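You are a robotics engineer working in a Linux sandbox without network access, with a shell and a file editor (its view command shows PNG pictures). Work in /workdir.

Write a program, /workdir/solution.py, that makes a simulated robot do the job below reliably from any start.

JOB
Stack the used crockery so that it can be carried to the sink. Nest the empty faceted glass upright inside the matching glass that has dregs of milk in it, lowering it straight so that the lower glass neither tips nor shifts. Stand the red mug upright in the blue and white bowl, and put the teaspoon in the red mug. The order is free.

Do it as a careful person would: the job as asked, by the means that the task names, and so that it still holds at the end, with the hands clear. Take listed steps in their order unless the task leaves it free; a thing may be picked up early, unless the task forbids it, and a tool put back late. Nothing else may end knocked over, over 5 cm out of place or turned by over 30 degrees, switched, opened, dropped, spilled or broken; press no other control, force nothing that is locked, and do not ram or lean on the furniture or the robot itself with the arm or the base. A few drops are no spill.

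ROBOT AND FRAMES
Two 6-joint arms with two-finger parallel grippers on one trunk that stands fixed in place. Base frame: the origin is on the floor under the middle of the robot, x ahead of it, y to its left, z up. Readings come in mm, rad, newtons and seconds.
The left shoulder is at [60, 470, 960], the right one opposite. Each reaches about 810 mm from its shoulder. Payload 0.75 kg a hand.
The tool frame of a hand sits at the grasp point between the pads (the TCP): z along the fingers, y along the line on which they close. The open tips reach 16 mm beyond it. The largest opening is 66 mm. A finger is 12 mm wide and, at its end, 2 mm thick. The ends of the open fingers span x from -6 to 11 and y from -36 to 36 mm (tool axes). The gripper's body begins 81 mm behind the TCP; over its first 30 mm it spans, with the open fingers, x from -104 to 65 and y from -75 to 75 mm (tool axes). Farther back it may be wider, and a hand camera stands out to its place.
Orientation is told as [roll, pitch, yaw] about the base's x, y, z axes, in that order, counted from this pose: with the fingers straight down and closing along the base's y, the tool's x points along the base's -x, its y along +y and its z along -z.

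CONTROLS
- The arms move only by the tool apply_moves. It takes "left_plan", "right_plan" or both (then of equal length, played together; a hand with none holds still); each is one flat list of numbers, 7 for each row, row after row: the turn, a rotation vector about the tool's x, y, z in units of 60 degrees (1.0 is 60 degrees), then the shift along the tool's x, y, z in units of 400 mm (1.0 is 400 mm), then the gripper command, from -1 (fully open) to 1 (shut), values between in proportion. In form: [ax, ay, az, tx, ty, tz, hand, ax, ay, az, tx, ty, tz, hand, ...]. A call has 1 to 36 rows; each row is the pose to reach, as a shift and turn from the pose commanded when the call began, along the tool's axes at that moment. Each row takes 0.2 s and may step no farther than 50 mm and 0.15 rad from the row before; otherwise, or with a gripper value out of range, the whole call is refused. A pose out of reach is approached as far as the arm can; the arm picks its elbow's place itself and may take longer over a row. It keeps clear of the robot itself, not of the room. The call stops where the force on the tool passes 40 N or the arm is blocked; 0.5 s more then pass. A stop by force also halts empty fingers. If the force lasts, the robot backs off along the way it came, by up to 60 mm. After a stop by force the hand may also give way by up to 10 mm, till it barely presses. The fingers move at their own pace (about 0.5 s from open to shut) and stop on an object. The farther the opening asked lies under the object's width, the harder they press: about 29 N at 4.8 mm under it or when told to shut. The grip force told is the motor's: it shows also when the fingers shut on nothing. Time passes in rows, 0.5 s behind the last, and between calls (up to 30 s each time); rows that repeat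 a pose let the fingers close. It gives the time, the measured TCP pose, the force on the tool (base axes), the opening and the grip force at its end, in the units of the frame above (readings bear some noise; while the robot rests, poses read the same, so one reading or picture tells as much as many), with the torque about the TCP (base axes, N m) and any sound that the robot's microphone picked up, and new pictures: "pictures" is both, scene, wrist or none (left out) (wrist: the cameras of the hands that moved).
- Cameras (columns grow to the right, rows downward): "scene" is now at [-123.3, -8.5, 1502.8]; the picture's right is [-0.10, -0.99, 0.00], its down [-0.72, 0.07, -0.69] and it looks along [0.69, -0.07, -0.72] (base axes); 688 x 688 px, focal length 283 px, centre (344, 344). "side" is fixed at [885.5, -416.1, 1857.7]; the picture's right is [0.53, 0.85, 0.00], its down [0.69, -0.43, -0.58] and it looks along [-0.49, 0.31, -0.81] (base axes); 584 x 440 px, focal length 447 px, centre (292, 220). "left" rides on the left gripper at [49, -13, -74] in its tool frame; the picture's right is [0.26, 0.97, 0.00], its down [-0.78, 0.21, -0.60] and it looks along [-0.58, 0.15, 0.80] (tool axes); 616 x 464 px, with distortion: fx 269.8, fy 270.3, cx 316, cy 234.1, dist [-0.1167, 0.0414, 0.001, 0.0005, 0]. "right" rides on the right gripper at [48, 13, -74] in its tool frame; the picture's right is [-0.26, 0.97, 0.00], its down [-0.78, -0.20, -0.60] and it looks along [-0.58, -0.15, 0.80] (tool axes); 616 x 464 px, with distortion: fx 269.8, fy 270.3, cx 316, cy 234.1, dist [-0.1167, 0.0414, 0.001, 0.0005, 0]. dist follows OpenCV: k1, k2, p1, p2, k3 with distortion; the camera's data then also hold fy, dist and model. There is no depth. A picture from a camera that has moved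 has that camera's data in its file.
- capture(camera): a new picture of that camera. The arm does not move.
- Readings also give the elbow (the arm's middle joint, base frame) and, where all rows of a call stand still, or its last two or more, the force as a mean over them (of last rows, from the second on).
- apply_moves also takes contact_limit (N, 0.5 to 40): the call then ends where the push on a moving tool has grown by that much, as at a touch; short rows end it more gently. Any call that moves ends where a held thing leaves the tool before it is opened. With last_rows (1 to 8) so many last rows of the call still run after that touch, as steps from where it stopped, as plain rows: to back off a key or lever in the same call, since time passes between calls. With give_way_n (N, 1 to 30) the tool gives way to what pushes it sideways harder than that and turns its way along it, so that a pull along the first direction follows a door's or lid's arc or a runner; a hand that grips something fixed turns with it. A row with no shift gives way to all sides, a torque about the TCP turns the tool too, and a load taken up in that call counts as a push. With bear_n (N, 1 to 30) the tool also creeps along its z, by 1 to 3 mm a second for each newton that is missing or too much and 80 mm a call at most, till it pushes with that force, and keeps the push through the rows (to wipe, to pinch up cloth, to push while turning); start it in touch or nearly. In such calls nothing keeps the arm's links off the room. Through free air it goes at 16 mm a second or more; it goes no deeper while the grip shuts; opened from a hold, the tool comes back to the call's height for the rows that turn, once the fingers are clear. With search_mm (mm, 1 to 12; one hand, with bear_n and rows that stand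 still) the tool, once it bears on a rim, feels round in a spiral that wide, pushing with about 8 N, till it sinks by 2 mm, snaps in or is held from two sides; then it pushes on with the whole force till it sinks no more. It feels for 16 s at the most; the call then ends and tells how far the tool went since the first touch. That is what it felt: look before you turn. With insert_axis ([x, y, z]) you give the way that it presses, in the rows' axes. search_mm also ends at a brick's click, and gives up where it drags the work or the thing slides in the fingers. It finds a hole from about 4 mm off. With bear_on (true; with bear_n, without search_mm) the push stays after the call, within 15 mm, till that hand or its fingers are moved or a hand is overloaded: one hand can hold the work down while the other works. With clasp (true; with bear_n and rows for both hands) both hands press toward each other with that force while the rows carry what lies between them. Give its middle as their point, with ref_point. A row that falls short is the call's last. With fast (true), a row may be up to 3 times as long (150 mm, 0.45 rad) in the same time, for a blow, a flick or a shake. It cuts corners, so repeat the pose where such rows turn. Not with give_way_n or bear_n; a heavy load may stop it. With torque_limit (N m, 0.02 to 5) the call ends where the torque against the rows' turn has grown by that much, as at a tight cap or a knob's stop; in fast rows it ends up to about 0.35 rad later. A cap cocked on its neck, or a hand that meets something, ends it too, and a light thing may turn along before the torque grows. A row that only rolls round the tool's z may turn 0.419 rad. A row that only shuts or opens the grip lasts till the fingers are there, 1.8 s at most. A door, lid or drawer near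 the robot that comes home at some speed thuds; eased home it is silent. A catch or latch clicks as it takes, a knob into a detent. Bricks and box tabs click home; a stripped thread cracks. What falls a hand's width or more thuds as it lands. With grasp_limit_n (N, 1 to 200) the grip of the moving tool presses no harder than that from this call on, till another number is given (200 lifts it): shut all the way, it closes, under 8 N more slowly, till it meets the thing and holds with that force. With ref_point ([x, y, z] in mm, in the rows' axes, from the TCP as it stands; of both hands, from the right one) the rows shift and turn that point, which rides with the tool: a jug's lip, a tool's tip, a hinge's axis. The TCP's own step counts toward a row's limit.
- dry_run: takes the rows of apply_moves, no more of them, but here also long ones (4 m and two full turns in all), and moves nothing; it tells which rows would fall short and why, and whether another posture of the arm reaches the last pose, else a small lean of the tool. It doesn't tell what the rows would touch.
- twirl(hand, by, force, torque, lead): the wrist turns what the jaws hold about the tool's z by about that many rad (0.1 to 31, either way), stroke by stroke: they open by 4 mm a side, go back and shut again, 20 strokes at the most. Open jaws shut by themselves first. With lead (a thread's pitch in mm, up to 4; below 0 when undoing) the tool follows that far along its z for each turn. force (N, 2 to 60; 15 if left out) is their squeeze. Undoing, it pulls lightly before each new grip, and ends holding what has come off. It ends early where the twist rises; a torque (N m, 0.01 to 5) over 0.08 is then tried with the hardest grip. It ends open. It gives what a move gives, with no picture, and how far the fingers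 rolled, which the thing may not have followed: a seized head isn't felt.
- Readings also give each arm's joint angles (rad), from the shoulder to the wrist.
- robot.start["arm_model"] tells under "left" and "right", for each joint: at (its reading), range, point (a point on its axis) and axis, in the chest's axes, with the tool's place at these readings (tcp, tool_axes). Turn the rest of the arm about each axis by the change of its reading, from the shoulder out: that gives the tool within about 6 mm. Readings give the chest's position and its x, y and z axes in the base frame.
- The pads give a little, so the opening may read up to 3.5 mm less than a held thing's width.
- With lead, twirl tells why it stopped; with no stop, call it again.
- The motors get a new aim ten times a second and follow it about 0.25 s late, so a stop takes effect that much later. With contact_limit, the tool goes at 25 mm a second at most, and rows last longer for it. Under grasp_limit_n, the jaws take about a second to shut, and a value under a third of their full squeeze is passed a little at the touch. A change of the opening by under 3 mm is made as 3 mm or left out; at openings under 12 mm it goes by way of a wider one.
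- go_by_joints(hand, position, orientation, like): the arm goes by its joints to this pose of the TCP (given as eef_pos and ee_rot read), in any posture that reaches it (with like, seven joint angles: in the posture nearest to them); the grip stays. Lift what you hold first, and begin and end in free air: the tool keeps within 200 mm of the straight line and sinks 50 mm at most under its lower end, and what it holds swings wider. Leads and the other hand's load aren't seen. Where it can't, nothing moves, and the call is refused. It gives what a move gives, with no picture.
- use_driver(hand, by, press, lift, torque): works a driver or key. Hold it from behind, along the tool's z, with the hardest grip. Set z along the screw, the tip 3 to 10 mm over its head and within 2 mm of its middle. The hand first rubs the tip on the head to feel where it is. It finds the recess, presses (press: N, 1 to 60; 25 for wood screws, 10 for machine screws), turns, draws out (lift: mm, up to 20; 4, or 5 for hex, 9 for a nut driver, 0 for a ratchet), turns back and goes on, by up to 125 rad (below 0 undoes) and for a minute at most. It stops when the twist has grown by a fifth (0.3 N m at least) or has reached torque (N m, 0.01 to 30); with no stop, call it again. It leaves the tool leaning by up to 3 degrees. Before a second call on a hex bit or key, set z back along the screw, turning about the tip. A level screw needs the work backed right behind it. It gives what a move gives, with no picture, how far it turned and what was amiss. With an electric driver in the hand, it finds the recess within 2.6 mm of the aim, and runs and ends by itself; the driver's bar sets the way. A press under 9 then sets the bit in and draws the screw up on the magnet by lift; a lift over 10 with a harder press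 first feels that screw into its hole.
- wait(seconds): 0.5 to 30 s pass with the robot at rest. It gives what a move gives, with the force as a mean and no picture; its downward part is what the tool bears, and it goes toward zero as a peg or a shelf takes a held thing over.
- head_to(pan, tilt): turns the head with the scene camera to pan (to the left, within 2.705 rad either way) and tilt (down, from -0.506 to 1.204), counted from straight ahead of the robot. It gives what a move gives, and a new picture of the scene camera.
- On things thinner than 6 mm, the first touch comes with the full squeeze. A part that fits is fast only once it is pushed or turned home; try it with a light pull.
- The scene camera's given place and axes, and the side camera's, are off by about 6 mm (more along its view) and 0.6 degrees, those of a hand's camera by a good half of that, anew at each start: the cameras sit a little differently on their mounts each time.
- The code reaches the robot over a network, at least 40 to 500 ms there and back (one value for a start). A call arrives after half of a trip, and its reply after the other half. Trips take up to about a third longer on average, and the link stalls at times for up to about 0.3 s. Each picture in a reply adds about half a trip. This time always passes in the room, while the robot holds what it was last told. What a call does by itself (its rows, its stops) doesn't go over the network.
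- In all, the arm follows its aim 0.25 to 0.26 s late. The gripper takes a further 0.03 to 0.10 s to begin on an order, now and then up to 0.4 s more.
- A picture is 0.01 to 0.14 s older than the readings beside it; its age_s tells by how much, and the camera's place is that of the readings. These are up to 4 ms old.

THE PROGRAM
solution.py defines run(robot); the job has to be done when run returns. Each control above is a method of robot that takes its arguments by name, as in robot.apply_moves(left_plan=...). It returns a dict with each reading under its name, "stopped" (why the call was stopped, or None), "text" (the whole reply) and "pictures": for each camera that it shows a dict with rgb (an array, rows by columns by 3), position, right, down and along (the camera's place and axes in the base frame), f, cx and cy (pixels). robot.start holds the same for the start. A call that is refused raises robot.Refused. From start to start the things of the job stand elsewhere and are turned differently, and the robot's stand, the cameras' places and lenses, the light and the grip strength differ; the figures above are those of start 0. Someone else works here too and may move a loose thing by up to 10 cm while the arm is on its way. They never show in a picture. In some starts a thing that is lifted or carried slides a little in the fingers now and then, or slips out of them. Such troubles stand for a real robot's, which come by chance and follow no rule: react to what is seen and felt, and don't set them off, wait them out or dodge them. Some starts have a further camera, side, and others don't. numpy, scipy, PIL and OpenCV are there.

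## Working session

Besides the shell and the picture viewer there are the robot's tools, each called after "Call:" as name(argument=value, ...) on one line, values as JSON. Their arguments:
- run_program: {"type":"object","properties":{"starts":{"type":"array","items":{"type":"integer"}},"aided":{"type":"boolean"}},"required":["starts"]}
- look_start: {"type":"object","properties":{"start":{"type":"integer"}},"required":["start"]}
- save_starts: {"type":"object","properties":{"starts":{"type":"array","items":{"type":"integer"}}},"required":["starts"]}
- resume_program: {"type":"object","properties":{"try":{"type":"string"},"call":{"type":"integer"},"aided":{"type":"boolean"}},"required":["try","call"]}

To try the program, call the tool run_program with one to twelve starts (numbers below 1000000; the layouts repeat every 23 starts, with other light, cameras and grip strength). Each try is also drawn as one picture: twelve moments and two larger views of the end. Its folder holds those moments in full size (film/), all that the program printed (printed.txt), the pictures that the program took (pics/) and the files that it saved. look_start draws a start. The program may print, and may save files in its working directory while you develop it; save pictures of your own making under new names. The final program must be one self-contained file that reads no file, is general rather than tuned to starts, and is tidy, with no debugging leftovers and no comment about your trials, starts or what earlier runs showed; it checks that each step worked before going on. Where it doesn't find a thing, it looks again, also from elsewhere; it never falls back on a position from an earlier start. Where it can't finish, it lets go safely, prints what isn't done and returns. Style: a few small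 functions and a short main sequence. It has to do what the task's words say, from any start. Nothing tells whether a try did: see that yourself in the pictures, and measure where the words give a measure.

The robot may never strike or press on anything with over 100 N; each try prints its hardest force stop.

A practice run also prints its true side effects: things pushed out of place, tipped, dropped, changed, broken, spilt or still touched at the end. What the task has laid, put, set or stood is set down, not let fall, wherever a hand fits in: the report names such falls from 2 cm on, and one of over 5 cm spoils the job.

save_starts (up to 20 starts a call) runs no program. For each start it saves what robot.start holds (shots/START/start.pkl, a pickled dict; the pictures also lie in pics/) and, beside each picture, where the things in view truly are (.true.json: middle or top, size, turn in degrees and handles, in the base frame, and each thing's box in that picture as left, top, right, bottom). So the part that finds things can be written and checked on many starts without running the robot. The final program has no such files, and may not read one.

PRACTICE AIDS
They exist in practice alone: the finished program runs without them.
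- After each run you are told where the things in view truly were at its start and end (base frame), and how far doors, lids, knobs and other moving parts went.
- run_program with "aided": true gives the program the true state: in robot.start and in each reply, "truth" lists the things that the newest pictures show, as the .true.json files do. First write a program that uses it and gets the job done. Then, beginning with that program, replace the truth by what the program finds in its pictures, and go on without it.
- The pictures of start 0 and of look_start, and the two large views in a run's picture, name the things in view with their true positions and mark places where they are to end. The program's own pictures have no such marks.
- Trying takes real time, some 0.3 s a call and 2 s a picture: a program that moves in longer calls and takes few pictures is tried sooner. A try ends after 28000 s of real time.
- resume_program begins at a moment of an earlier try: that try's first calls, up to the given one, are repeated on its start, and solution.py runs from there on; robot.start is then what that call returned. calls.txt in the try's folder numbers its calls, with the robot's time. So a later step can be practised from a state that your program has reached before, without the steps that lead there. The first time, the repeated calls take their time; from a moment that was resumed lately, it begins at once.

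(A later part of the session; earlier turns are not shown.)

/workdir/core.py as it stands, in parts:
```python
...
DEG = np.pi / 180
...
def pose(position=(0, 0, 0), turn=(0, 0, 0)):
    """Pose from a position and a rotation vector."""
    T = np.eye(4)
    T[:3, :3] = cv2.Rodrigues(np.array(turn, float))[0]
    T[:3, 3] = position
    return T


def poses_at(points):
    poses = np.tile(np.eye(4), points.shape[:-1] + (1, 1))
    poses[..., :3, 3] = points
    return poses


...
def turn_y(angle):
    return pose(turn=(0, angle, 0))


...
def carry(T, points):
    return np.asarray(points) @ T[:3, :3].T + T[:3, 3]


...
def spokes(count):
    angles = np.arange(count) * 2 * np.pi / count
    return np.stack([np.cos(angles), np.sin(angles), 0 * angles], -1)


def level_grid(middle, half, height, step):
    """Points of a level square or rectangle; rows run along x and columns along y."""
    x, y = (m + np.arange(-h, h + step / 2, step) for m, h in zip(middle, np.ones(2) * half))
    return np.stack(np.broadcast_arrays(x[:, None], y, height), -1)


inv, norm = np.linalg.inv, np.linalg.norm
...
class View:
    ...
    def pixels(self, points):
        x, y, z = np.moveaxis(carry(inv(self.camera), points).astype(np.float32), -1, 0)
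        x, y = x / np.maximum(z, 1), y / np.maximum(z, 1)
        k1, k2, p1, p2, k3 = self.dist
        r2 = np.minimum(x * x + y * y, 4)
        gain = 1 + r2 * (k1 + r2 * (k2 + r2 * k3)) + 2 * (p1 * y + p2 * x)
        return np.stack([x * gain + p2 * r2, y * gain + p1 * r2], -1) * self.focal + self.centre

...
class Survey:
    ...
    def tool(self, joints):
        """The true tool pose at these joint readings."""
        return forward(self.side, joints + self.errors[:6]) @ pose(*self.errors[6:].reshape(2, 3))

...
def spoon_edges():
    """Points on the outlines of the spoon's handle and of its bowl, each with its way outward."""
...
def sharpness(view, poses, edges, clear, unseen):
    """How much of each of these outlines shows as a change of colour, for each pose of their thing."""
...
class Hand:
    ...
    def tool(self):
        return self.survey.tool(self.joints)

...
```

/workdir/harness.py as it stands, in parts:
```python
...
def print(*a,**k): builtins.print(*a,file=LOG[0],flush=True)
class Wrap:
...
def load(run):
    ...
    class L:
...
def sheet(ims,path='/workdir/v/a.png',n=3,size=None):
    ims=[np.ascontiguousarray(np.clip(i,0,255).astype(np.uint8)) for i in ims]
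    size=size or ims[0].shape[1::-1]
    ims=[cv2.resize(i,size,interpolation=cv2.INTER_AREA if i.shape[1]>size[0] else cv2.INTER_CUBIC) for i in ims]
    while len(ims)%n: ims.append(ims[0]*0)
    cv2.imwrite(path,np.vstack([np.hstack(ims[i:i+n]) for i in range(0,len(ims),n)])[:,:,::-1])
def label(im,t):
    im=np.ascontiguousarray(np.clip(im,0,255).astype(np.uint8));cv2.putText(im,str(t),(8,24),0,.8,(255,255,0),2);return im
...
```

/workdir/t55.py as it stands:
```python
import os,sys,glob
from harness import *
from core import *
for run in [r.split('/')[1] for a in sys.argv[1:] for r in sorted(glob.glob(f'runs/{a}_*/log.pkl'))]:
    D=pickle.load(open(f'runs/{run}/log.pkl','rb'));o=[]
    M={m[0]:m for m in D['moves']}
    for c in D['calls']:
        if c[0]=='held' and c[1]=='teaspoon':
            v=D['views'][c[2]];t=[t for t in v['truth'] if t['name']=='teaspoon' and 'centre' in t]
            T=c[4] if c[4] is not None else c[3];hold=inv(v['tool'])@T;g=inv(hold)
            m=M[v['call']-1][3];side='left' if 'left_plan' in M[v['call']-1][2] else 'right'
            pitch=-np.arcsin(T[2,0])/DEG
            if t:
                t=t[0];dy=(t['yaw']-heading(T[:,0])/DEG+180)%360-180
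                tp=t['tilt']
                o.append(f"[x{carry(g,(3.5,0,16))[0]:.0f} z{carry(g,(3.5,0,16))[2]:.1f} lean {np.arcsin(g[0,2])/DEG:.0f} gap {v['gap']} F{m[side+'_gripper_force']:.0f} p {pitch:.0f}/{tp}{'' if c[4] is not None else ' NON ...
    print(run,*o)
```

View /workdir/v/a.png

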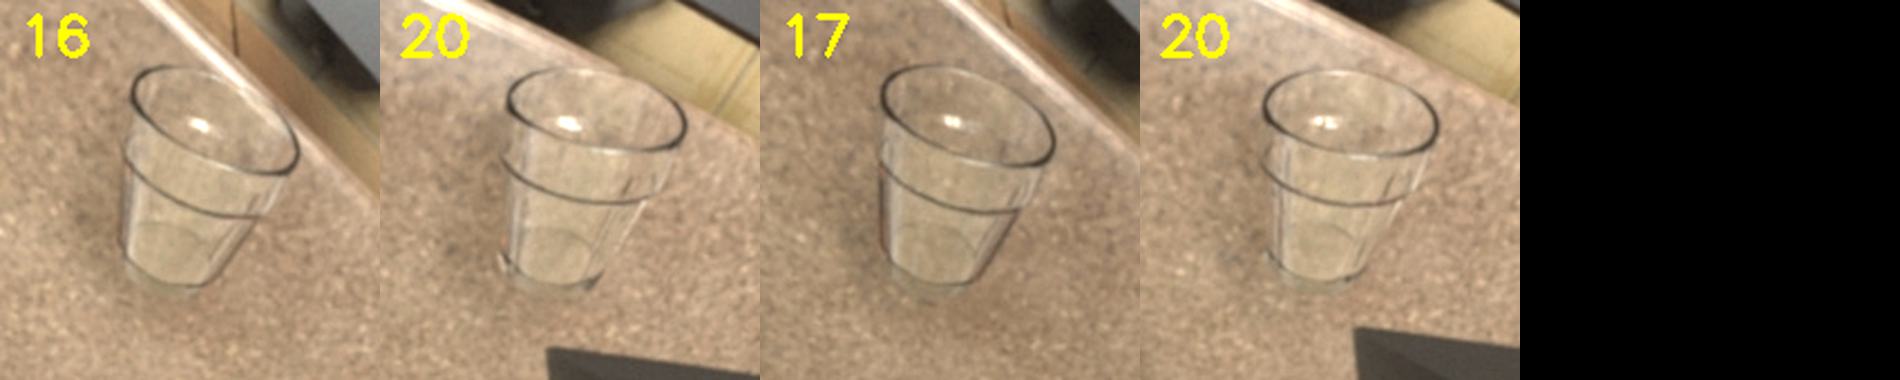

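Call:
run_program(starts=[69,72,78,79,80,81,82,83,84,85,86,87], aided=true)

```text
start 69: the program ran to its end; ended at 671 s after 320 calls; force stops 0; side effects: none; picture: runs/017_start69/film.png
truly, at the start (base frame, mm): faceted glass middle [527.0, -132.0, 965.0], turned 124.0 degrees; faceted glass middle [541.0, -402.0, 965.0], turned -56.0 degrees; mug middle [542.0, 7.0, 967.0], turned 81.0 degrees; cereal bowl middle [455.0, 228.0, 954.0], turned 135.0 degrees; teaspoon middle [418.0, 30.0, 927.0], turned 98.0 degrees; black probe middle [645.0, 377.0, 926.0], turned -90.0 degrees; red probe middle [670.0, 377.0, 926.0], turned -90.0 degrees; cross-head screwdriver middle [650.0, -220.0, 934.0], turned 86.0 degrees
truly, at the end (base frame, mm): faceted glass middle [540.0, -401.0, 998.0], turned 109.0 degrees; faceted glass middle [540.0, -401.0, 965.0], turned -55.0 degrees; mug middle [450.0, 240.0, 980.0], turned 117.0 degrees; cereal bowl middle [456.0, 228.0, 954.0], turned 137.0 degrees; teaspoon middle [466.0, 204.0, 1003.0], turned 112.0 degrees; black probe middle [645.0, 377.0, 926.0], turned -90.0 degrees
truly, parts that move: multimeter dial turns from -90 (shut) to 90 (open) degrees: 0 at the start, 0 to 0 on the way, 0 at the end; tool drawer slides from 0 (shut) to 420 (open) mm: 0 at the start, 0 to 0 on the way, 0 at the end; crockery door turns from 0 (shut) to 100 (open) degrees: 0 at the start, 0 to 0 on the way, 0 at the end
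c104 Trouble: the red mug is not between the fingers.
c199 Trouble: the teaspoon does not show in the hand.

start 72: the program ran to its end; ended at 353 s after 175 calls; force stops 0; side effects: none; picture: runs/017_start72/film.png
truly, at the start (base frame, mm): faceted glass middle [425.0, -44.0, 965.0], turned -174.0 degrees; faceted glass middle [463.0, -277.0, 965.0], turned 10.0 degrees; mug middle [488.0, 83.0, 967.0], turned -18.0 degrees; cereal bowl middle [440.0, 404.0, 954.0], turned 142.0 degrees; teaspoon middle [371.0, 220.0, 927.0], turned 178.0 degrees; hob screw middle [636.0, -500.0, 923.0], turned -87.0 degrees; hob screw middle [640.0, -410.0, 928.0], turned -90.0 degrees; hob screw middle [662.0, -468.0, 923.0], turned 47.0 degrees; spanner middle [625.0, 160.0, 924.0], turned -107.0 degrees; insulating tape middle [650.0, -630.0, 929.0], turned -90.0 degrees
truly, at the end (base frame, mm): faceted glass middle [463.0, -277.0, 998.0], turned 173.0 degrees; faceted glass middle [463.0, -277.0, 965.0], turned 11.0 degrees; mug middle [454.0, 405.0, 979.0], turned 2.0 degrees; cereal bowl middle [440.0, 404.0, 954.0], turned 142.0 degrees; teaspoon middle [449.0, 428.0, 1005.0], turned -118.0 degrees; black probe middle [595.0, 528.0, 926.0], turned -90.0 degrees; red probe middle [620.0, 528.0, 926.0], turned -90.0 degrees; hob screw middle [636.0, -500.0, 923.0], turned -87.0 degrees; hob screw middle [640.0, -410.0, 928.0], turned -90.0 degrees; hob screw middle [662.0, -468.0, 923.0], turned 47.0 degrees
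truly, parts that move: tool drawer slides from 0 (shut) to 420 (open) mm: 0 at the start, 0 to 0 on the way, 0 at the end

start 78: the program ran to its end; ended at 297 s after 172 calls; force stops 0; side effects: none; picture: runs/017_start78/film.png
truly, at the start (base frame, mm): faceted glass middle [372.0, -105.0, 965.0], turned 6.0 degrees; faceted glass middle [521.0, -297.0, 965.0], turned -107.0 degrees; mug middle [490.0, 38.0, 967.0], turned 33.0 degrees; cereal bowl middle [398.0, 284.0, 954.0], turned 83.0 degrees; teaspoon middle [368.0, 77.0, 927.0], turned -91.0 degrees; black probe middle [595.0, 478.0, 926.0], turned -90.0 degrees; red probe middle [620.0, 478.0, 926.0], turned -90.0 degrees; hob screw middle [640.0, -460.0, 928.0], turned -90.0 degrees; hob screw middle [636.0, -550.0, 923.0], turned -87.0 degrees; hob screw middle [662.0, -518.0, 923.0], turned 47.0 degrees; plug fuse middle [669.0, 455.0, 923.0], turned -82.0 degrees; black test lead middle [634.0, 635.0, 923.0]; red test lead middle [658.0, 595.0, 923.0]; blanking cap middle [670.0, -330.0, 944.0], turned -90.0 degrees
truly, at the end (base frame, mm): faceted glass middle [519.0, -297.0, 998.0], turned -39.0 degrees; faceted glass middle [520.0, -297.0, 965.0], turned -107.0 degrees; mug middle [411.0, 289.0, 979.0], turned 23.0 degrees; cereal bowl middle [398.0, 284.0, 954.0], turned 83.0 degrees; teaspoon middle [405.0, 296.0, 1001.0], turned -133.0 degrees; black probe middle [595.0, 478.0, 926.0], turned -90.0 degrees; red probe middle [620.0, 478.0, 926.0], turned -90.0 degrees; hob screw middle [640.0, -460.0, 928.0], turned -90.0 degrees; hob screw middle [636.0, -550.0, 923.0], turned -87.0 degrees
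truly, parts that move: tool drawer slides from 0 (shut) to 420 (open) mm: 0 at the start, 0 to 0 on the way, 0 at the end

start 79: the program ran to its end; ended at 360 s after 192 calls; force stops 0; side effects: none; picture: runs/017_start79/film.png
truly, at the start (base frame, mm): faceted glass middle [432.0, -76.0, 965.0], turned 92.0 degrees; faceted glass middle [426.0, -353.0, 965.0], turned 7.0 degrees; mug middle [443.0, 41.0, 967.0], turned 176.0 degrees; cereal bowl middle [353.0, 344.0, 954.0], turned 173.0 degrees; teaspoon middle [310.0, 108.0, 927.0], turned 74.0 degrees; hob screw middle [590.0, -460.0, 928.0], turned -90.0 degrees; hob screw middle [586.0, -550.0, 923.0], turned -87.0 degrees; hob screw middle [612.0, -518.0, 923.0], turned 47.0 degrees; blanking cap middle [620.0, -330.0, 944.0], turned -90.0 degrees; gas union middle [620.0, -330.0, 935.0], turned -90.0 degrees; insulating tape middle [600.0, -680.0, 929.0], turned -90.0 degrees; spanner middle [575.0, 110.0, 924.0], turned -107.0 degrees; tool drawer middle [515.0, -481.0, 774.0], slid to 0.0 (shut 0.0, open 420.0); cross-head screwdriver middle [550.0, -120.0, 934.0], turned 86.0 degrees
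truly, at the end (base frame, mm): faceted glass middle [427.0, -353.0, 997.0], turned 39.0 degrees; faceted glass middle [426.0, -353.0, 965.0], turned 8.0 degrees; mug middle [345.0, 335.0, 980.0], turned -126.0 degrees; cereal bowl middle [353.0, 344.0, 954.0], turned 173.0 degrees; teaspoon middle [357.0, 330.0, 1003.0], turned 100.0 degrees; black probe middle [545.0, 478.0, 926.0], turned -90.0 degrees; red probe middle [570.0, 478.0, 926.0], turned -90.0 degrees; hob screw middle [590.0, -460.0, 928.0], turned -90.0 degrees; hob screw middle [586.0, -550.0, 923.0], turned -87.0 degrees; hob screw middle [612.0, -518.0, 923.0], turned 47.0 degrees; plug fuse middle [619.0, 455.0, 923.0], turned -82.0 degrees; black test lead middle [584.0, 635.0, 923.0]; red test lead middle [608.0, 595.0, 923.0]; blanking cap middle [620.0, -330.0, 944.0], turned -90.0 degrees; gas union middle [620.0, -330.0, 935.0], turned -90.0 degrees; spanner middle [595.0, 265.0, 923.0], turned -42.0 degrees
truly, parts that move: tool drawer slides from 0 (shut) to 420 (open) mm: 0 at the start, 0 to 0 on the way, 0 at the end; crockery door turns from 0 (shut) to 100 (open) degrees: 0 at the start, 0 to 0 on the way, 0 at the end
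c28 Trouble: the empty glass is no longer where it was.

start 80: the program ran to its end; ended at 438 s after 203 calls; force stops 0; side effects: none; picture: runs/017_start80/film.png
truly, at the start (base frame, mm): faceted glass middle [357.0, -87.0, 965.0], turned 14.0 degrees; faceted glass middle [403.0, -429.0, 965.0], turned 76.0 degrees; mug middle [483.0, 105.0, 967.0], turned -2.0 degrees; cereal bowl middle [409.0, 363.0, 954.0], turned -127.0 degrees; teaspoon middle [375.0, 5.0, 927.0], turned 4.0 degrees; black probe middle [595.0, 428.0, 926.0], turned -90.0 degrees; red probe middle [620.0, 428.0, 926.0], turned -90.0 degrees; hob screw middle [640.0, -510.0, 928.0], turned -90.0 degrees; black test lead middle [634.0, 585.0, 923.0]; hob screw middle [636.0, -600.0, 923.0], turned -87.0 degrees; red test lead middle [658.0, 545.0, 923.0]; blanking cap middle [670.0, -380.0, 944.0], turned -90.0 degrees; hob screw middle [662.0, -568.0, 923.0], turned 47.0 degrees; gas union middle [670.0, -380.0, 935.0], turned -90.0 degrees; plug fuse middle [669.0, 405.0, 923.0], turned -82.0 degrees; cross-head screwdriver middle [600.0, -170.0, 934.0], turned 86.0 degrees
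truly, at the end (base frame, mm): faceted glass middle [403.0, -429.0, 998.0], turned -45.0 degrees; faceted glass middle [403.0, -429.0, 965.0], turned 76.0 degrees; mug middle [422.0, 366.0, 980.0], turned 16.0 degrees; cereal bowl middle [409.0, 363.0, 954.0], turned -127.0 degrees; teaspoon middle [418.0, 349.0, 1002.0], turned 120.0 degrees; black probe middle [595.0, 428.0, 926.0], turned -90.0 degrees; red probe middle [620.0, 428.0, 926.0], turned -90.0 degrees; hob screw middle [640.0, -510.0, 928.0], turned -90.0 degrees; black test lead middle [634.0, 585.0, 923.0]; red test lead middle [658.0, 545.0, 923.0]; hob screw middle [636.0, -600.0, 923.0], turned -87.0 degrees
truly, parts that move: tool drawer slides from 0 (shut) to 420 (open) mm: 0 at the start, 0 to 0 on the way, 0 at the end
c140 Trouble: the teaspoon is no longer where it was.

start 81: the program ran to its end; ended at 562 s after 311 calls; force stops 0; side effects: none; picture: runs/017_start81/film.png
truly, at the start (base frame, mm): faceted glass middle [362.0, -86.0, 965.0], turned -98.0 degrees; faceted glass middle [560.0, -287.0, 965.0], turned 111.0 degrees; mug middle [519.0, 68.0, 967.0], turned -87.0 degrees; cereal bowl middle [443.0, 338.0, 954.0], turned 159.0 degrees; teaspoon middle [375.0, 121.0, 927.0], turned -87.0 degrees; black probe middle [595.0, 528.0, 926.0], turned -90.0 degrees; red probe middle [620.0, 528.0, 926.0], turned -90.0 degrees; hob screw middle [636.0, -500.0, 923.0], turned -87.0 degrees; hob screw middle [640.0, -410.0, 928.0], turned -90.0 degrees; hob screw middle [662.0, -468.0, 923.0], turned 47.0 degrees; plug fuse middle [669.0, 505.0, 923.0], turned -82.0 degrees; insulating tape middle [650.0, -630.0, 929.0], turned -90.0 degrees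; spanner middle [645.0, 315.0, 923.0], turned -42.0 degrees
truly, at the end (base frame, mm): faceted glass middle [559.0, -287.0, 992.0], turned -145.0 degrees; faceted glass middle [559.0, -286.0, 965.0], turned 112.0 degrees; mug middle [443.0, 325.0, 981.0], turned -88.0 degrees; cereal bowl middle [443.0, 338.0, 954.0], turned 158.0 degrees; teaspoon middle [467.0, 345.0, 1005.0], turned -174.0 degrees; black probe middle [595.0, 528.0, 926.0], turned -90.0 degrees; red probe middle [620.0, 528.0, 926.0], turned -90.0 degrees; hob screw middle [636.0, -500.0, 923.0], turned -87.0 degrees; hob screw middle [640.0, -410.0, 928.0], turned -90.0 degrees; hob screw middle [662.0, -468.0, 923.0], turned 47.0 degrees
truly, parts that move: tool drawer slides from 0 (shut) to 420 (open) mm: 0 at the start, 0 to 0 on the way, 0 at the end
c52 Trouble: the empty glass does not come to rest where it should.
c127 Trouble: the red mug is no longer where it was.
c213 Trouble: the teaspoon is not between the fingers.
c245 Trouble: the teaspoon does not show in the hand.

start 82: the program ran to its end; ended at 394 s after 195 calls; force stops 0; side effects: none; picture: runs/017_start82/film.png
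truly, at the start (base frame, mm): faceted glass middle [465.0, -242.0, 965.0], turned 117.0 degrees; faceted glass middle [507.0, -401.0, 965.0], turned 5.0 degrees; mug middle [515.0, 120.0, 967.0], turned -90.0 degrees; cereal bowl middle [466.0, 351.0, 954.0], turned -45.0 degrees; teaspoon middle [370.0, 76.0, 927.0], turned 105.0 degrees; black probe middle [595.0, 478.0, 926.0], turned -90.0 degrees; red probe middle [620.0, 478.0, 926.0], turned -90.0 degrees; hob screw middle [640.0, -460.0, 928.0], turned -90.0 degrees; hob screw middle [636.0, -550.0, 923.0], turned -87.0 degrees; hob screw middle [662.0, -518.0, 923.0], turned 47.0 degrees; plug fuse middle [669.0, 455.0, 923.0], turned -82.0 degrees; black test lead middle [634.0, 635.0, 923.0]; red test lead middle [658.0, 595.0, 923.0]; blanking cap middle [670.0, -330.0, 944.0], turned -90.0 degrees
truly, at the end (base frame, mm): faceted glass middle [507.0, -401.0, 994.0], turned 85.0 degrees; faceted glass middle [507.0, -401.0, 965.0], turned 5.0 degrees; mug middle [468.0, 338.0, 980.0], turned -84.0 degrees; cereal bowl middle [466.0, 351.0, 954.0], turned -45.0 degrees; teaspoon middle [466.0, 338.0, 1002.0], turned 92.0 degrees; black probe middle [595.0, 478.0, 926.0], turned -90.0 degrees; red probe middle [620.0, 478.0, 926.0], turned -90.0 degrees; hob screw middle [640.0, -460.0, 928.0], turned -90.0 degrees; hob screw middle [636.0, -550.0, 923.0], turned -87.0 degrees; hob screw middle [662.0, -518.0, 923.0], turned 47.0 degrees
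truly, parts that move: tool drawer slides from 0 (shut) to 420 (open) mm: 0 at the start, 0 to 0 on the way, 0 at the end; crockery door turns from 0 (shut) to 100 (open) degrees: 0 at the start, 0 to 0 on the way, 0 at the end; multimeter dial turns from -90 (shut) to 90 (open) degrees: 0 at the start, 0 to 0 on the way, 0 at the end
c27 Trouble: the empty glass is no longer where it was.

start 83: the program ran to its end; ended at 403 s after 204 calls; force stops 0; side effects: none; picture: runs/017_start83/film.png
truly, at the start (base frame, mm): faceted glass middle [381.0, -24.0, 965.0], turned -173.0 degrees; faceted glass middle [500.0, -267.0, 965.0], turned -77.0 degrees; mug middle [476.0, 131.0, 967.0], turned 76.0 degrees; cereal bowl middle [457.0, 322.0, 954.0], turned 4.0 degrees; teaspoon middle [353.0, 130.0, 927.0], turned 110.0 degrees; hob screw middle [640.0, -460.0, 928.0], turned -90.0 degrees; hob screw middle [636.0, -550.0, 923.0], turned -87.0 degrees; hob screw middle [662.0, -518.0, 923.0], turned 47.0 degrees; spanner middle [625.0, 110.0, 924.0], turned -107.0 degrees; blanking cap middle [670.0, -330.0, 944.0], turned -90.0 degrees
truly, at the end (base frame, mm): faceted glass middle [500.0, -267.0, 992.0], turned 128.0 degrees; faceted glass middle [500.0, -267.0, 965.0], turned -77.0 degrees; mug middle [459.0, 335.0, 980.0], turned 84.0 degrees; cereal bowl middle [457.0, 322.0, 954.0], turned 4.0 degrees; teaspoon middle [465.0, 299.0, 1002.0], turned 120.0 degrees; black probe middle [595.0, 478.0, 926.0], turned -90.0 degrees; red probe middle [620.0, 478.0, 926.0], turned -90.0 degrees; hob screw middle [640.0, -460.0, 928.0], turned -90.0 degrees; hob screw middle [636.0, -550.0, 923.0], turned -87.0 degrees
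truly, parts that move: tool drawer slides from 0 (shut) to 420 (open) mm: 0 at the start, 0 to 0 on the way, 0 at the end
c92 Trouble: the red mug is not between the fingers.

start 84: the program ran to its end; ended at 837 s after 425 calls; force stops 0; side effects: none; picture: runs/017_start84/film.png
truly, at the start (base frame, mm): faceted glass middle [516.0, -256.0, 965.0], turned 123.0 degrees; faceted glass middle [606.0, -401.0, 965.0], turned 119.0 degrees; mug middle [556.0, 6.0, 967.0], turned 103.0 degrees; cereal bowl middle [455.0, 296.0, 954.0], turned -22.0 degrees; teaspoon middle [438.0, 85.0, 927.0], turned 98.0 degrees; black probe middle [645.0, 377.0, 926.0], turned -90.0 degrees; red probe middle [670.0, 377.0, 926.0], turned -90.0 degrees; cross-head screwdriver middle [650.0, -220.0, 934.0], turned 86.0 degrees
truly, at the end (base frame, mm): faceted glass middle [606.0, -401.0, 998.0], turned 77.0 degrees; faceted glass middle [606.0, -400.0, 965.0], turned 120.0 degrees; mug middle [459.0, 306.0, 980.0], turned 81.0 degrees; cereal bowl middle [457.0, 293.0, 954.0], turned -19.0 degrees; teaspoon middle [466.0, 273.0, 1003.0], turned 133.0 degrees; black probe middle [645.0, 377.0, 926.0], turned -90.0 degrees
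truly, parts that move: multimeter dial turns from -90 (shut) to 90 (open) degrees: 0 at the start, 0 to 0 on the way, 0 at the end; tool drawer slides from 0 (shut) to 420 (open) mm: 0 at the start, 0 to 0 on the way, 0 at the end
c28 Trouble: the empty glass is no longer where it was.
c167 Trouble: the teaspoon does not show in the hand.
c211 Trouble: the teaspoon does not show in the hand.
c253 Trouble: the teaspoon does not show in the hand.
c296 Trouble: the teaspoon does not show in the hand.

start 85: the program ran to its end; ended at 395 s after 219 calls; force stops 0; side effects: none; picture: runs/017_start85/film.png
truly, at the start (base frame, mm): faceted glass middle [480.0, -164.0, 965.0], turned 57.0 degrees; faceted glass middle [588.0, -373.0, 965.0], turned -5.0 degrees; mug middle [488.0, 113.0, 967.0], turned 4.0 degrees; cereal bowl middle [455.0, 281.0, 954.0], turned -153.0 degrees; teaspoon middle [359.0, 71.0, 927.0], turned 121.0 degrees; hob screw middle [640.0, -510.0, 928.0], turned -90.0 degrees; hob screw middle [636.0, -600.0, 923.0], turned -87.0 degrees; blanking cap middle [670.0, -380.0, 944.0], turned -90.0 degrees; hob screw middle [662.0, -568.0, 923.0], turned 47.0 degrees; gas union middle [670.0, -380.0, 935.0], turned -90.0 degrees; cross-head screwdriver middle [600.0, -170.0, 934.0], turned 86.0 degrees
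truly, at the end (base frame, mm): faceted glass middle [588.0, -373.0, 996.0], turned 27.0 degrees; faceted glass middle [588.0, -373.0, 965.0], turned -4.0 degrees; mug middle [469.0, 282.0, 979.0], turned 6.0 degrees; cereal bowl middle [455.0, 281.0, 954.0], turned -153.0 degrees; teaspoon middle [468.0, 281.0, 1001.0], turned -175.0 degrees; black probe middle [595.0, 428.0, 926.0], turned -90.0 degrees; red probe middle [620.0, 428.0, 926.0], turned -90.0 degrees; hob screw middle [640.0, -510.0, 928.0], turned -90.0 degrees; black test lead middle [634.0, 585.0, 923.0]
truly, parts that move: multimeter dial turns from -90 (shut) to 90 (open) degrees: 0 at the start, 0 to 0 on the way, 0 at the end; tool drawer slides from 0 (shut) to 420 (open) mm: 0 at the start, 0 to 0 on the way, 0 at the end

start 86: the program ran to its end; ended at 464 s after 237 calls; force stops 0; side effects: none; picture: runs/017_start86/film.png
truly, at the start (base frame, mm): faceted glass middle [514.0, -73.0, 965.0], turned -98.0 degrees; faceted glass middle [469.0, -352.0, 965.0], turned 140.0 degrees; mug middle [518.0, 73.0, 967.0], turned -75.0 degrees; cereal bowl middle [383.0, 267.0, 954.0], turned -5.0 degrees; teaspoon middle [364.0, -17.0, 927.0], turned 129.0 degrees; black probe middle [595.0, 428.0, 926.0], turned -90.0 degrees; red probe middle [620.0, 428.0, 926.0], turned -90.0 degrees; hob screw middle [640.0, -510.0, 928.0], turned -90.0 degrees; black test lead middle [634.0, 585.0, 923.0]; hob screw middle [636.0, -600.0, 923.0], turned -87.0 degrees; red test lead middle [658.0, 545.0, 923.0]; blanking cap middle [670.0, -380.0, 944.0], turned -90.0 degrees; hob screw middle [662.0, -568.0, 923.0], turned 47.0 degrees; gas union middle [670.0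, -380.0, 935.0], turned -90.0 degrees; plug fuse middle [669.0, 405.0, 923.0], turned -82.0 degrees; cross-head screwdriver middle [600.0, -170.0, 934.0], turned 86.0 degrees
truly, at the end (base frame, mm): faceted glass middle [469.0, -352.0, 997.0], turned -111.0 degrees; faceted glass middle [469.0, -352.0, 965.0], turned 140.0 degrees; mug middle [381.0, 255.0, 980.0], turned -102.0 degrees; cereal bowl middle [383.0, 267.0, 954.0], turned -5.0 degrees; teaspoon middle [391.0, 254.0, 1003.0], turned 113.0 degrees; black probe middle [595.0, 428.0, 926.0], turned -90.0 degrees; red probe middle [620.0, 428.0, 926.0], turned -90.0 degrees; hob screw middle [640.0, -510.0, 928.0], turned -90.0 degrees; black test lead middle [634.0, 585.0, 923.0]; red test lead middle [658.0, 545.0, 923.0]; hob screw middle [636.0, -600.0, 923.0], turned -87.0 degrees
truly, parts that move: multimeter dial turns from -90 (shut) to 90 (open) degrees: 0 at the start, 0 to 0 on the way, 0 at the end; tool drawer slides from 0 (shut) to 420 (open) mm: 0 at the start, 0 to 0 on the way, 0 at the end; crockery door turns from 0 (shut) to 100 (open) degrees: 0 at the start, 0 to 0 on the way, 0 at the end
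c27 Trouble: the empty glass is no longer where it was.

start 87: the program ran to its end; ended at 481 s after 224 calls; force stops 0; side effects: none; picture: runs/017_start87/film.png
truly, at the start (base frame, mm): faceted glass middle [448.0, -80.0, 965.0], turned 31.0 degrees; faceted glass middle [428.0, -293.0, 965.0], turned 76.0 degrees; mug middle [450.0, 84.0, 967.0], turned -108.0 degrees; cereal bowl middle [379.0, 368.0, 954.0], turned -52.0 degrees; teaspoon middle [310.0, 110.0, 927.0], turned -73.0 degrees; hob screw middle [590.0, -510.0, 928.0], turned -90.0 degrees; hob screw middle [586.0, -600.0, 923.0], turned -87.0 degrees; blanking cap middle [620.0, -380.0, 944.0], turned -90.0 degrees; hob screw middle [612.0, -568.0, 923.0], turned 47.0 degrees; gas union middle [620.0, -380.0, 935.0], turned -90.0 degrees; spanner middle [595.0, 215.0, 923.0], turned -42.0 degrees; spanner middle [575.0, 60.0, 924.0], turned -107.0 degrees; cross-head screwdriver middle [550.0, -170.0, 934.0], turned 86.0 degrees; black probe middle [545.0, 428.0, 926.0], turned -90.0 degrees; tool drawer middle [515.0, -531.0, 774.0], slid to 0.0 (shut 0.0, open 420.0)
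truly, at the end (base frame, mm): faceted glass middle [428.0, -293.0, 995.0], turned 28.0 degrees; faceted glass middle [428.0, -293.0, 965.0], turned 76.0 degrees; mug middle [378.0, 355.0, 981.0], turned -104.0 degrees; cereal bowl middle [381.0, 367.0, 954.0], turned -54.0 degrees; teaspoon middle [399.0, 372.0, 1003.0], turned -173.0 degrees; black probe middle [545.0, 428.0, 926.0], turned -90.0 degrees; red probe middle [570.0, 428.0, 926.0], turned -90.0 degrees; black test lead middle [584.0, 585.0, 923.0]; hob screw middle [590.0, -510.0, 928.0], turned -90.0 degrees; red test lead middle [608.0, 545.0, 923.0]; hob screw middle [586.0, -600.0, 923.0], turned -87.0 degrees; plug fuse middle [619.0, 405.0, 923.0], turned -82.0 degrees; blanking cap middle [620.0, -380.0, 944.0], turned -90.0 degrees; hob screw middle [612.0, -568.0, 923.0], turned 47.0 degrees; gas union middle [620.0, -380.0, 935.0], turned -90.0 degrees; cross-head screwdriver middle [550.0, -170.0, 934.0], turned 86.0 degrees
truly, parts that move: tool drawer slides from 0 (shut) to 420 (open) mm: 0 at the start, 0 to 0 on the way, 0 at the end
c155 Trouble: the teaspoon is not between the fingers.
```

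```bash
cd /workdir; python t55.py 017; grep "HELD teas\|PLAN.*teas" runs/017_start84/log.txt | cut -c1-200
```

```text
017_start69 [x-30 z3.4 lean 40 gap 7.4 F31 p -0/0 NONE] [x-29 z3.6 lean 40 gap 6.9 F31 p -1/1] [x-32 z3.6 lean 40 gap 6.9 F31 p 1/4] [x-29 z3.3 lean 40 gap 6.9 F32 p -1/1] 80/81 gap 6.9 dy-1
017_start72 [x-33 z1.3 lean 15 gap 6.6 F33 p 0/10] 80/89 gap 6.6 dy0
017_start78 [x-31 z-0.1 lean 10 gap 6.9 F33 p -0/3] 79/80 gap 6.9 dy3
017_start79 [x-30 z2.8 lean 30 gap 6.6 F32 p 1/1] 80/80 gap 6.6 dy0
017_start80 [x-33 z3.0 lean 35 gap 6.7 F33 p 0/11] 81/82 gap 6.7 dy-18
017_start81 [x-32 z2.2 lean 35 gap 7.0 F24 p -0/0] [x-30 z1.9 lean 30 gap 7.0 F25 p 0/14 NONE] [x-33 z1.9 lean 30 gap 7.0 F25 p -0/0] 79/84 gap 6.7 dy3
017_start82 [x-50 z-0.9 lean -5 gap 8.0 F32 p 1/0] 80/79 gap 8.0 dy1
017_start83 [x-30 z1.9 lean 15 gap 6.9 F24 p 0/0] 80/80 gap 6.9 dy-1
017_start84 [x-30 z-0.2 lean -10 gap 6.8 F27 p 1/1 NONE] [x-33 z0.0 lean -10 gap 6.8 F28 p 0/1] [x-33 z0.0 lean -10 gap 6.8 F28 p -1/2 NONE] [x-30 z0.4 lean -15 gap 6.9 F28 p 1/5 NONE] [x-31 z0.9 lean -15 gap 6.8 F28 p 1/5] [x-31 z0.9 lean -15 gap 6.6 F28 p -1/4 NONE] [x-32 z4.2 lean 40 gap 7.0 F28 p -1/4] [x-33 z4.2 lean 40 gap 7.0 F28 p 0/5] [x-30 z3.1 lean 40 gap 6.9 F28 p -1/4] 80/85 gap 6.8 dy4
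017_start85 [x0 z-0.1 lean -10 gap 5.0 F24 p 0/1] [x-0 z-0.1 lean -10 gap 5.0 F24 p 0/1] [x-33 z2.7 lean 30 gap 7.0 F24 p -0/2] 79/80 gap 7.0 dy-2
017_start86 [x-32 z2.3 lean 30 gap 6.9 F33 p -1/1] [x-33 z2.3 lean 30 gap 6.9 F33 p 1/2] [x-30 z3.4 lean 40 gap 6.9 F34 p -1/0] 80/81 gap 6.9 dy-1
017_start87 [x-30 z3.2 lean 30 gap 6.9 F33 p 0/0] [x-33 z3.8 lean 35 gap 6.9 F33 p -0/5] 80/81 gap 6.9 dy2
PLAN t271 teaspoon left tilt 10 [-0.8  0.7  0.9 -0.1  1.4 -2.4] relay [ 1.2 -0.2  0.1 -2.8 -0.5 -2.7] [-0.6  0.   0.8] 30
 v37 c167 HELD teaspoon: a=0.70 None  | err [ 3.7 -0.6 -0.4] true yaw 98.0 tilt 1
PLAN t338 teaspoon left tilt 10 [-0.8  0.7  1.  -0.1  1.4 -2.4] relay [ 1.2 -0.1  0.  -2.7 -0.4 -2.7] [-0.7 -0.1  0.6] 46
 v44 c208 HELD teaspoon: a=0.72 [437.4  88.5 935.7] yaw 99 tilt 0.4 hold [-28.8   0.2  10.3] chg [-2.7  0.2 -0.5  0.   0.   0. ] | err [ 2.4  3.5 -0.3] true yaw 98.0 tilt 1
 v45 c211 HELD teaspoon: a=0.66 None  | err [ 1.7 -3.5  1.3] true yaw -91.0 tilt 2
PLAN t431 teaspoon left tilt 15 [-0.8  0.6  1.  -0.1  1.3 -2.4] relay [ 1.2 -0.2  0.  -2.7 -0.4 -2.7] [-0.9 -0.1  0.5] 63
 v52 c253 HELD teaspoon: a=0.70 None  | err [ 3.4  0.3 -0.4] true yaw 98.0 tilt 5
PLAN t504 teaspoon left tilt 15 [-0.8  0.7  1.  -0.1  1.3 -2.4] relay [ 1.2 -0.1 -0.1 -2.7 -0.4 -2.7] [-0.8 -0.1  0.5] 81
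 v59 c293 HELD teaspoon: a=0.73 [444.2  78.9 935.5] yaw 97 tilt 0.7 hold [-26.4  -0.8   8.9] chg [-0.7 -0.8 -0.2  0.  -0.   0. ] | err [ 4.2  0.9 -1.5] true yaw 97.0 tilt 5
 v60 c296 HELD teaspoon: a=0.67 None  | err [ 0.6 -3.8  2.4] true yaw -90.0 tilt 4
PLAN t597 teaspoon right tilt -40 [ 0.7  0.8  0.9  0.6  1.1 -1.2] relay [-0.6 -0.4  0.7  1.6  0.5 -0.1] [-0.8 -0.4  0. ] 41
 v69 c339 HELD teaspoon: a=0.99 [439.4  67.8 939.3] yaw 96 tilt 0.6 hold [-18.5   0.8  39.9] chg [-1.7  0.8  1.4  0.   0.   0. ] | err [-1.6  0.8  0.3] true yaw 97.0 tilt 4
 v70 c341 HELD teaspoon: a=0.92 [500.8  -0.1 939.6] yaw -0 tilt 0.2 hold [-19.1   0.8  40.4] chg [-0.6  0.   0.5  0.   0.   0. ] | err [-1.2 -0.1 -0.4] true yaw 1.0 tilt 5
PLAN t751 teaspoon left tilt -40 [-1.1  0.8  0.9  0.7  1.2 -1.2]  [ 1.2 -0.  -0.1 -2.8 -0.4 -2.7] [-0.8 -0.1  0.6] 123
 v83 c393 HELD teaspoon: a=0.99 [508.9   1.9 937.6] yaw 2 tilt 0.8 hold [-17.5   0.8  37.7] chg [0.  0.8 0.  0.  0.  0. ] | err [4.9 0.9 0.6] true yaw 2.0 tilt 4
 v84 c396 HELD teaspoon: a=0.99 [ 466.4  283.2 1142.1] yaw 135 tilt 80.1 hold [-17.7  -0.5  37.8] chg [-0.2 -1.2  0.2  0.   0.   0. ] | err [ 4.4 -1.8  4.1] true yaw 139.0 tilt 85
```

```bash
cd /workdir && cat > t59.py <<'EOF'
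from harness import *
from core import *
ims=[]
for a in sys.argv[1:]:
    run,k=a.split(':');k=int(k);L=load(run);v=L[k];c=[c for c in L.calls if c[2]==k and c[0]=='held'][0];im=np.clip(v.rgb*1.3,0,255).astype(np.uint8);T=c[4] if c[4] is not None else c[3]
    for u in v.pixels(carry(T,spoon_edges()[0].reshape(-1,3))): cv2.circle(im,tuple(np.clip(u,-99,999).astype(int)),2,(0,255,0) if c[4] is not None else (255,0,255),-1)
    ims.append(label(im,a))
sheet(ims,n=3)
EOF
grep -h "HELD teas" runs/017_start{69,72,80,81}/log.txt | cut -c1-40 | tr '\n' ' '
```

```text
 v42 c199 HELD teaspoon: a=0.46 None  |   v51 c245 HELD teaspoon: a=0.95 [425.3    v52 c248 HELD teaspoon: a=1.00 [515.6    v59 c287 HELD teaspoon: a=0.94 [502.7    v60 c290 HELD teaspoon: a=1.00 [ 461.2   v30 c147 HELD teaspoon: a=0.94 [371.9 2  v31 c150 HELD teaspoon: a=1.00 [ 446.7   v39 c172 HELD teaspoon: a=0.74 [413.8    v40 c175 HELD teaspoon: a=0.97 [ 414.3   v47 c212 HELD teaspoon: a=1.00 [367.8 1  v54 c245 HELD teaspoon: a=0.63 None  |   v61 c282 HELD teaspoon: a=1.00 [363.  1  v62 c284 HELD teaspoon: a=0.86 [ 447.2  
```

```bash
cd /workdir && python t59.py 017_start84:37 017_start69:42 017_start72:30 017_start80:39 017_start81:54 017_start81:62
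```

```text
(no output)
```

View /workdir/v/a.png

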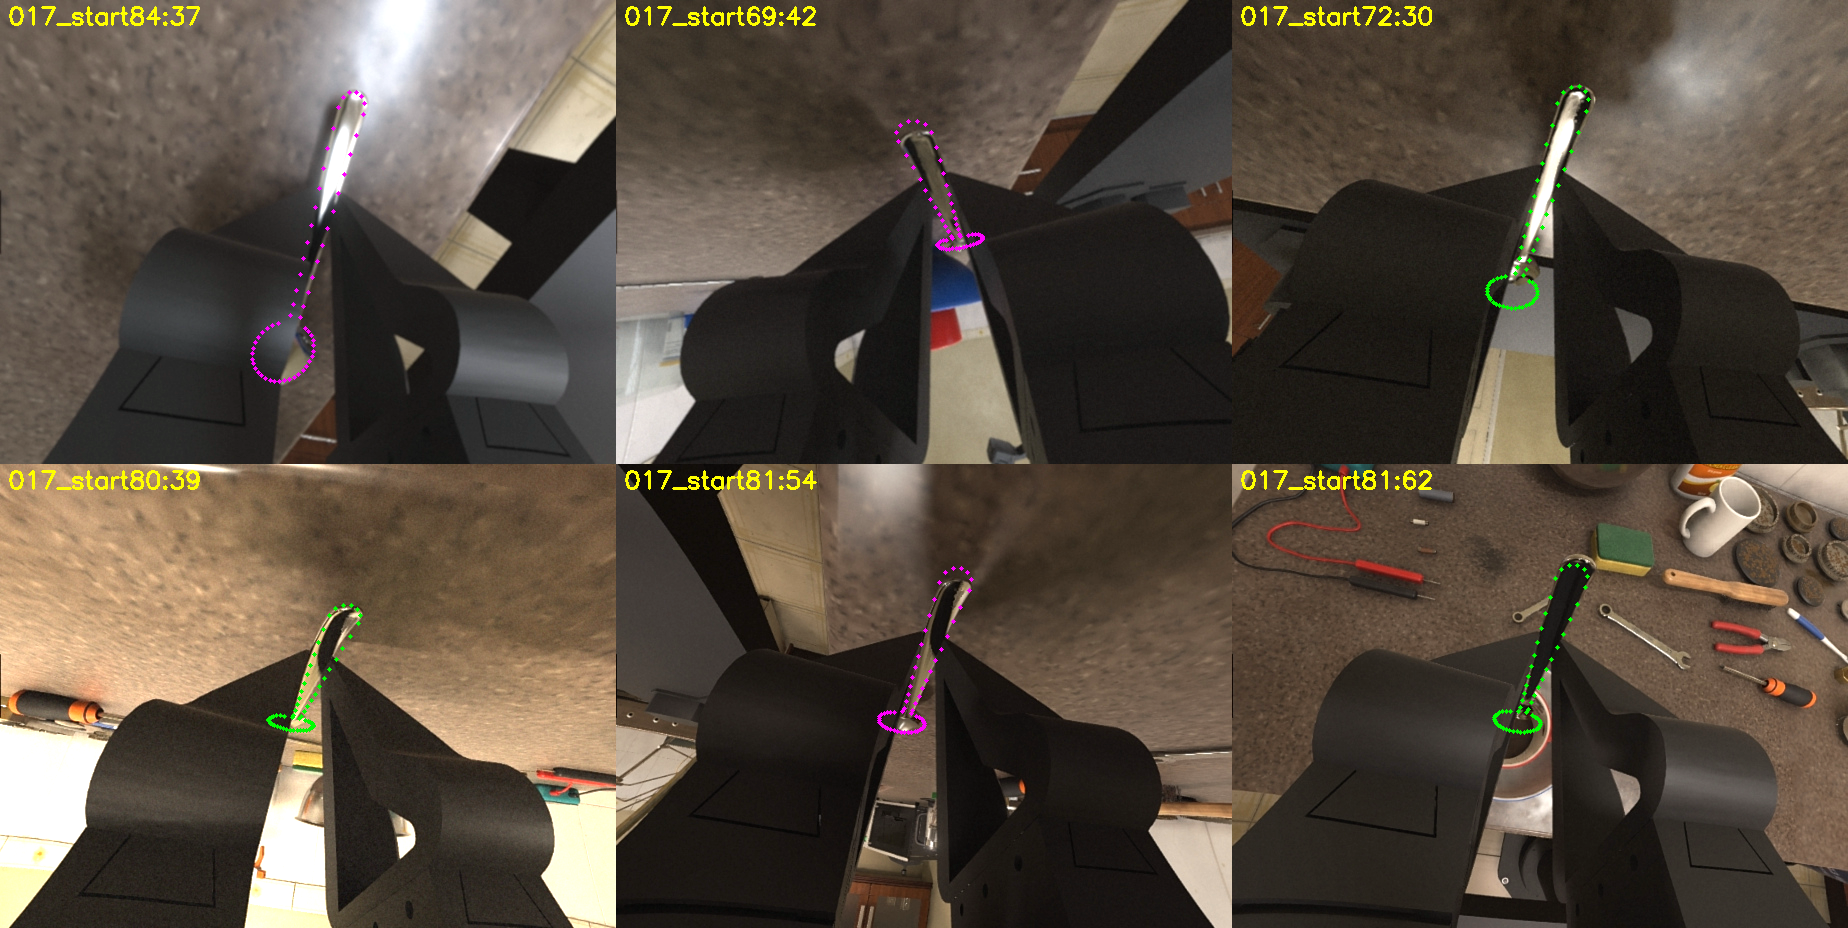

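```bash
cd /workdir && cat > t60.py <<'EOF'
import os;os.environ['OMP_NUM_THREADS']='1';os.environ['OPENBLAS_NUM_THREADS']='1'
import sys,glob
from harness import *
from core import *
from multiprocessing import Pool
np.set_printoptions(precision=2)
def outline(half=4.3):
    out=spokes(24)[6:19];end=(-65,0,3)+half*out
    x=np.linspace(-62,-46,6);side=np.stack([x,np.interp(x,(-63,-50,10),(half,half-.2,2.2)),np.interp(x,(-70,-50,15),(2.5,3.5,13))],-1)
    return np.r_[end,side,side*(1,-1,1)][None],np.r_[out,[(0,1,0)]*6,[(0,-1,0)]*6][None]
def job(run):
    L=load(run);o=[]
    for c in L.calls:
        if c[0]!='held' or c[1]!='teaspoon': continue
        v=L[c[2]];hold=inv(v.tool)@c[3]
        if v.gap<5.3: continue
        t=[t for t in v.truth if t['name']=='teaspoon' and 'centre' in t][0]
        P=pose((3.5,0,14))
        sh=poses_at(level_grid((0,0),(8,2),0,.33)).reshape(-1,4,4);r=[]
        for half in(4.3,):
          for sw in(-30,-20,-10,0,10,20,30,40):
            H=P@turn_y(sw*DEG)@inv(P)@hold
            s=sharpness(v,v.tool@H@sh,outline(half),.5,.4);r.append(s.max())
        o.append(f"{run[4:]}:{c[2]} {-np.arcsin(c[3][2,0])/DEG:.0f}/{t['tilt']} {np.array(r)}")
    return o
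with Pool(2) as p: print('\n'.join(sum(p.map(job,[r.split('/')[1] for a in sys.argv[1:] for r in sorted(glob.glob(f'runs/{a}*/log.pkl'))],1),[])))
EOF
python t60.py 017 016_start69 016_start72
```

```text
start69:42 -0/0 [0.5  0.53 0.66 0.91 0.8  0.46 0.42 0.49]
start69:51 -1/1 [0.57 0.81 0.9  0.96 0.75 0.44 0.4  0.48]
start69:52 1/4 [0.56 0.59 0.92 0.97 0.88 0.42 0.4  0.53]
start69:59 -1/1 [0.45 0.55 0.89 0.89 0.57 0.4  0.4  0.4 ]
start69:60 80/81 [0.46 0.54 0.87 0.94 0.72 0.4  0.4  0.4 ]
start72:30 0/10 [0.95 0.97 0.98 0.97 0.97 0.94 0.63 0.49]
start72:31 80/89 [0.88 0.96 1.   1.   0.98 0.94 0.62 0.57]
start78:30 -0/3 [0.98 1.   1.   1.   1.   0.84 0.6  0.56]
start78:31 79/80 [0.95 0.98 0.99 0.98 0.93 0.79 0.64 0.54]
start79:36 1/1 [0.91 0.93 0.97 1.   0.8  0.58 0.41 0.4 ]
start79:37 80/80 [0.6  0.8  0.93 1.   0.99 0.61 0.4  0.4 ]
start80:39 0/11 [0.46 0.48 0.65 0.82 0.9  0.53 0.4  0.4 ]
start80:40 81/82 [0.55 0.69 0.79 0.81 0.7  0.53 0.4  0.4 ]
start81:47 -0/0 [0.6  0.83 0.95 0.93 0.96 0.59 0.4  0.4 ]
start81:54 0/14 [0.49 0.58 0.85 0.88 0.98 0.55 0.43 0.4 ]
start81:61 -0/0 [0.64 0.89 0.95 0.96 0.99 0.6  0.42 0.4 ]
start81:62 79/84 [0.81 0.92 1.   1.   0.8  0.68 0.4  0.4 ]
start82:37 1/0 [0.86 0.86 0.85 0.86 0.85 0.85 0.84 0.69]
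start82:38 80/79 [0.85 0.81 0.81 0.81 0.81 0.81 0.72 0.56]
start83:38 0/0 [1.   1.   1.   1.   1.   0.77 0.63 0.5 ]
start83:39 80/80 [0.95 0.97 0.99 1.   0.91 0.65 0.58 0.46]
start84:37 1/1 [0.83 0.81 0.8  0.87 0.86 0.86 0.77 0.62]
start84:44 0/1 [0.82 0.85 0.81 0.87 0.9  0.88 0.79 0.65]
start84:45 -1/2 [0.58 0.65 0.74 0.75 0.7  0.72 0.51 0.42]
start84:52 1/5 [0.82 0.64 0.74 0.8  0.84 0.81 0.76 0.66]
start84:59 1/5 [0.72 0.71 0.75 0.81 0.85 0.81 0.75 0.68]
start84:60 -1/4 [0.45 0.62 0.68 0.83 0.82 0.81 0.72 0.59]
start84:69 -1/4 [0.52 0.6  0.91 0.95 0.82 0.49 0.4  0.42]
start84:70 0/5 [0.57 0.74 0.86 0.89 0.83 0.46 0.4  0.42]
start84:83 -1/4 [0.44 0.7  0.88 0.96 0.53 0.4  0.4  0.4 ]
start84:84 80/85 [0.51 0.73 0.88 0.95 0.58 0.46 0.4  0.4 ]
start85:38 -0/2 [0.66 0.89 0.93 0.92 0.88 0.53 0.4  0.4 ]
start85:39 79/80 [0.76 0.89 0.95 1.   0.95 0.58 0.4  0.4 ]
start86:38 -1/1 [0.88 0.94 0.98 1.   0.97 0.62 0.48 0.4 ]
start86:39 1/2 [0.86 0.95 0.99 1.   0.98 0.68 0.42 0.4 ]
start86:46 -1/0 [0.61 0.74 0.92 0.98 0.7  0.42 0.4  0.4 ]
start86:47 80/81 [0.54 0.62 0.87 1.   0.84 0.42 0.4  0.4 ]
start87:32 0/0 [0.93 0.95 0.97 0.95 0.95 0.62 0.41 0.4 ]
start87:41 -0/5 [0.65 0.89 0.95 0.95 0.95 0.49 0.4  0.4 ]
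start87:42 80/81 [0.86 0.93 0.96 1.   0.78 0.5  0.4  0.4 ]
start69:38 -1/1 [0.69 0.71 0.7  0.71 0.67 0.42 0.4  0.42]
start69:39 0/2 [0.66 0.71 0.7  0.71 0.66 0.39 0.39 0.41]
start69:46 -0/4 [0.45 0.59 0.6  0.65 0.6  0.4  0.4  0.41]
start69:47 74/111 [0.59 0.55 0.52 0.52 0.49 0.41 0.44 0.42]
start69:54 -1/5 [0.71 0.71 0.75 0.73 0.5  0.4  0.4  0.4 ]
start72:147 -0/7 [0.76 0.75 0.75 0.75 0.77 0.75 0.65 0.41]
start72:148 73/92 [0.72 0.73 0.72 0.74 0.76 0.76 0.68 0.44]
start72:155 0/2 [0.81 0.81 0.81 0.83 0.82 0.81 0.7  0.51]
start72:156 74/78 [0.85 0.85 0.83 0.86 0.84 0.8  0.62 0.43]
```

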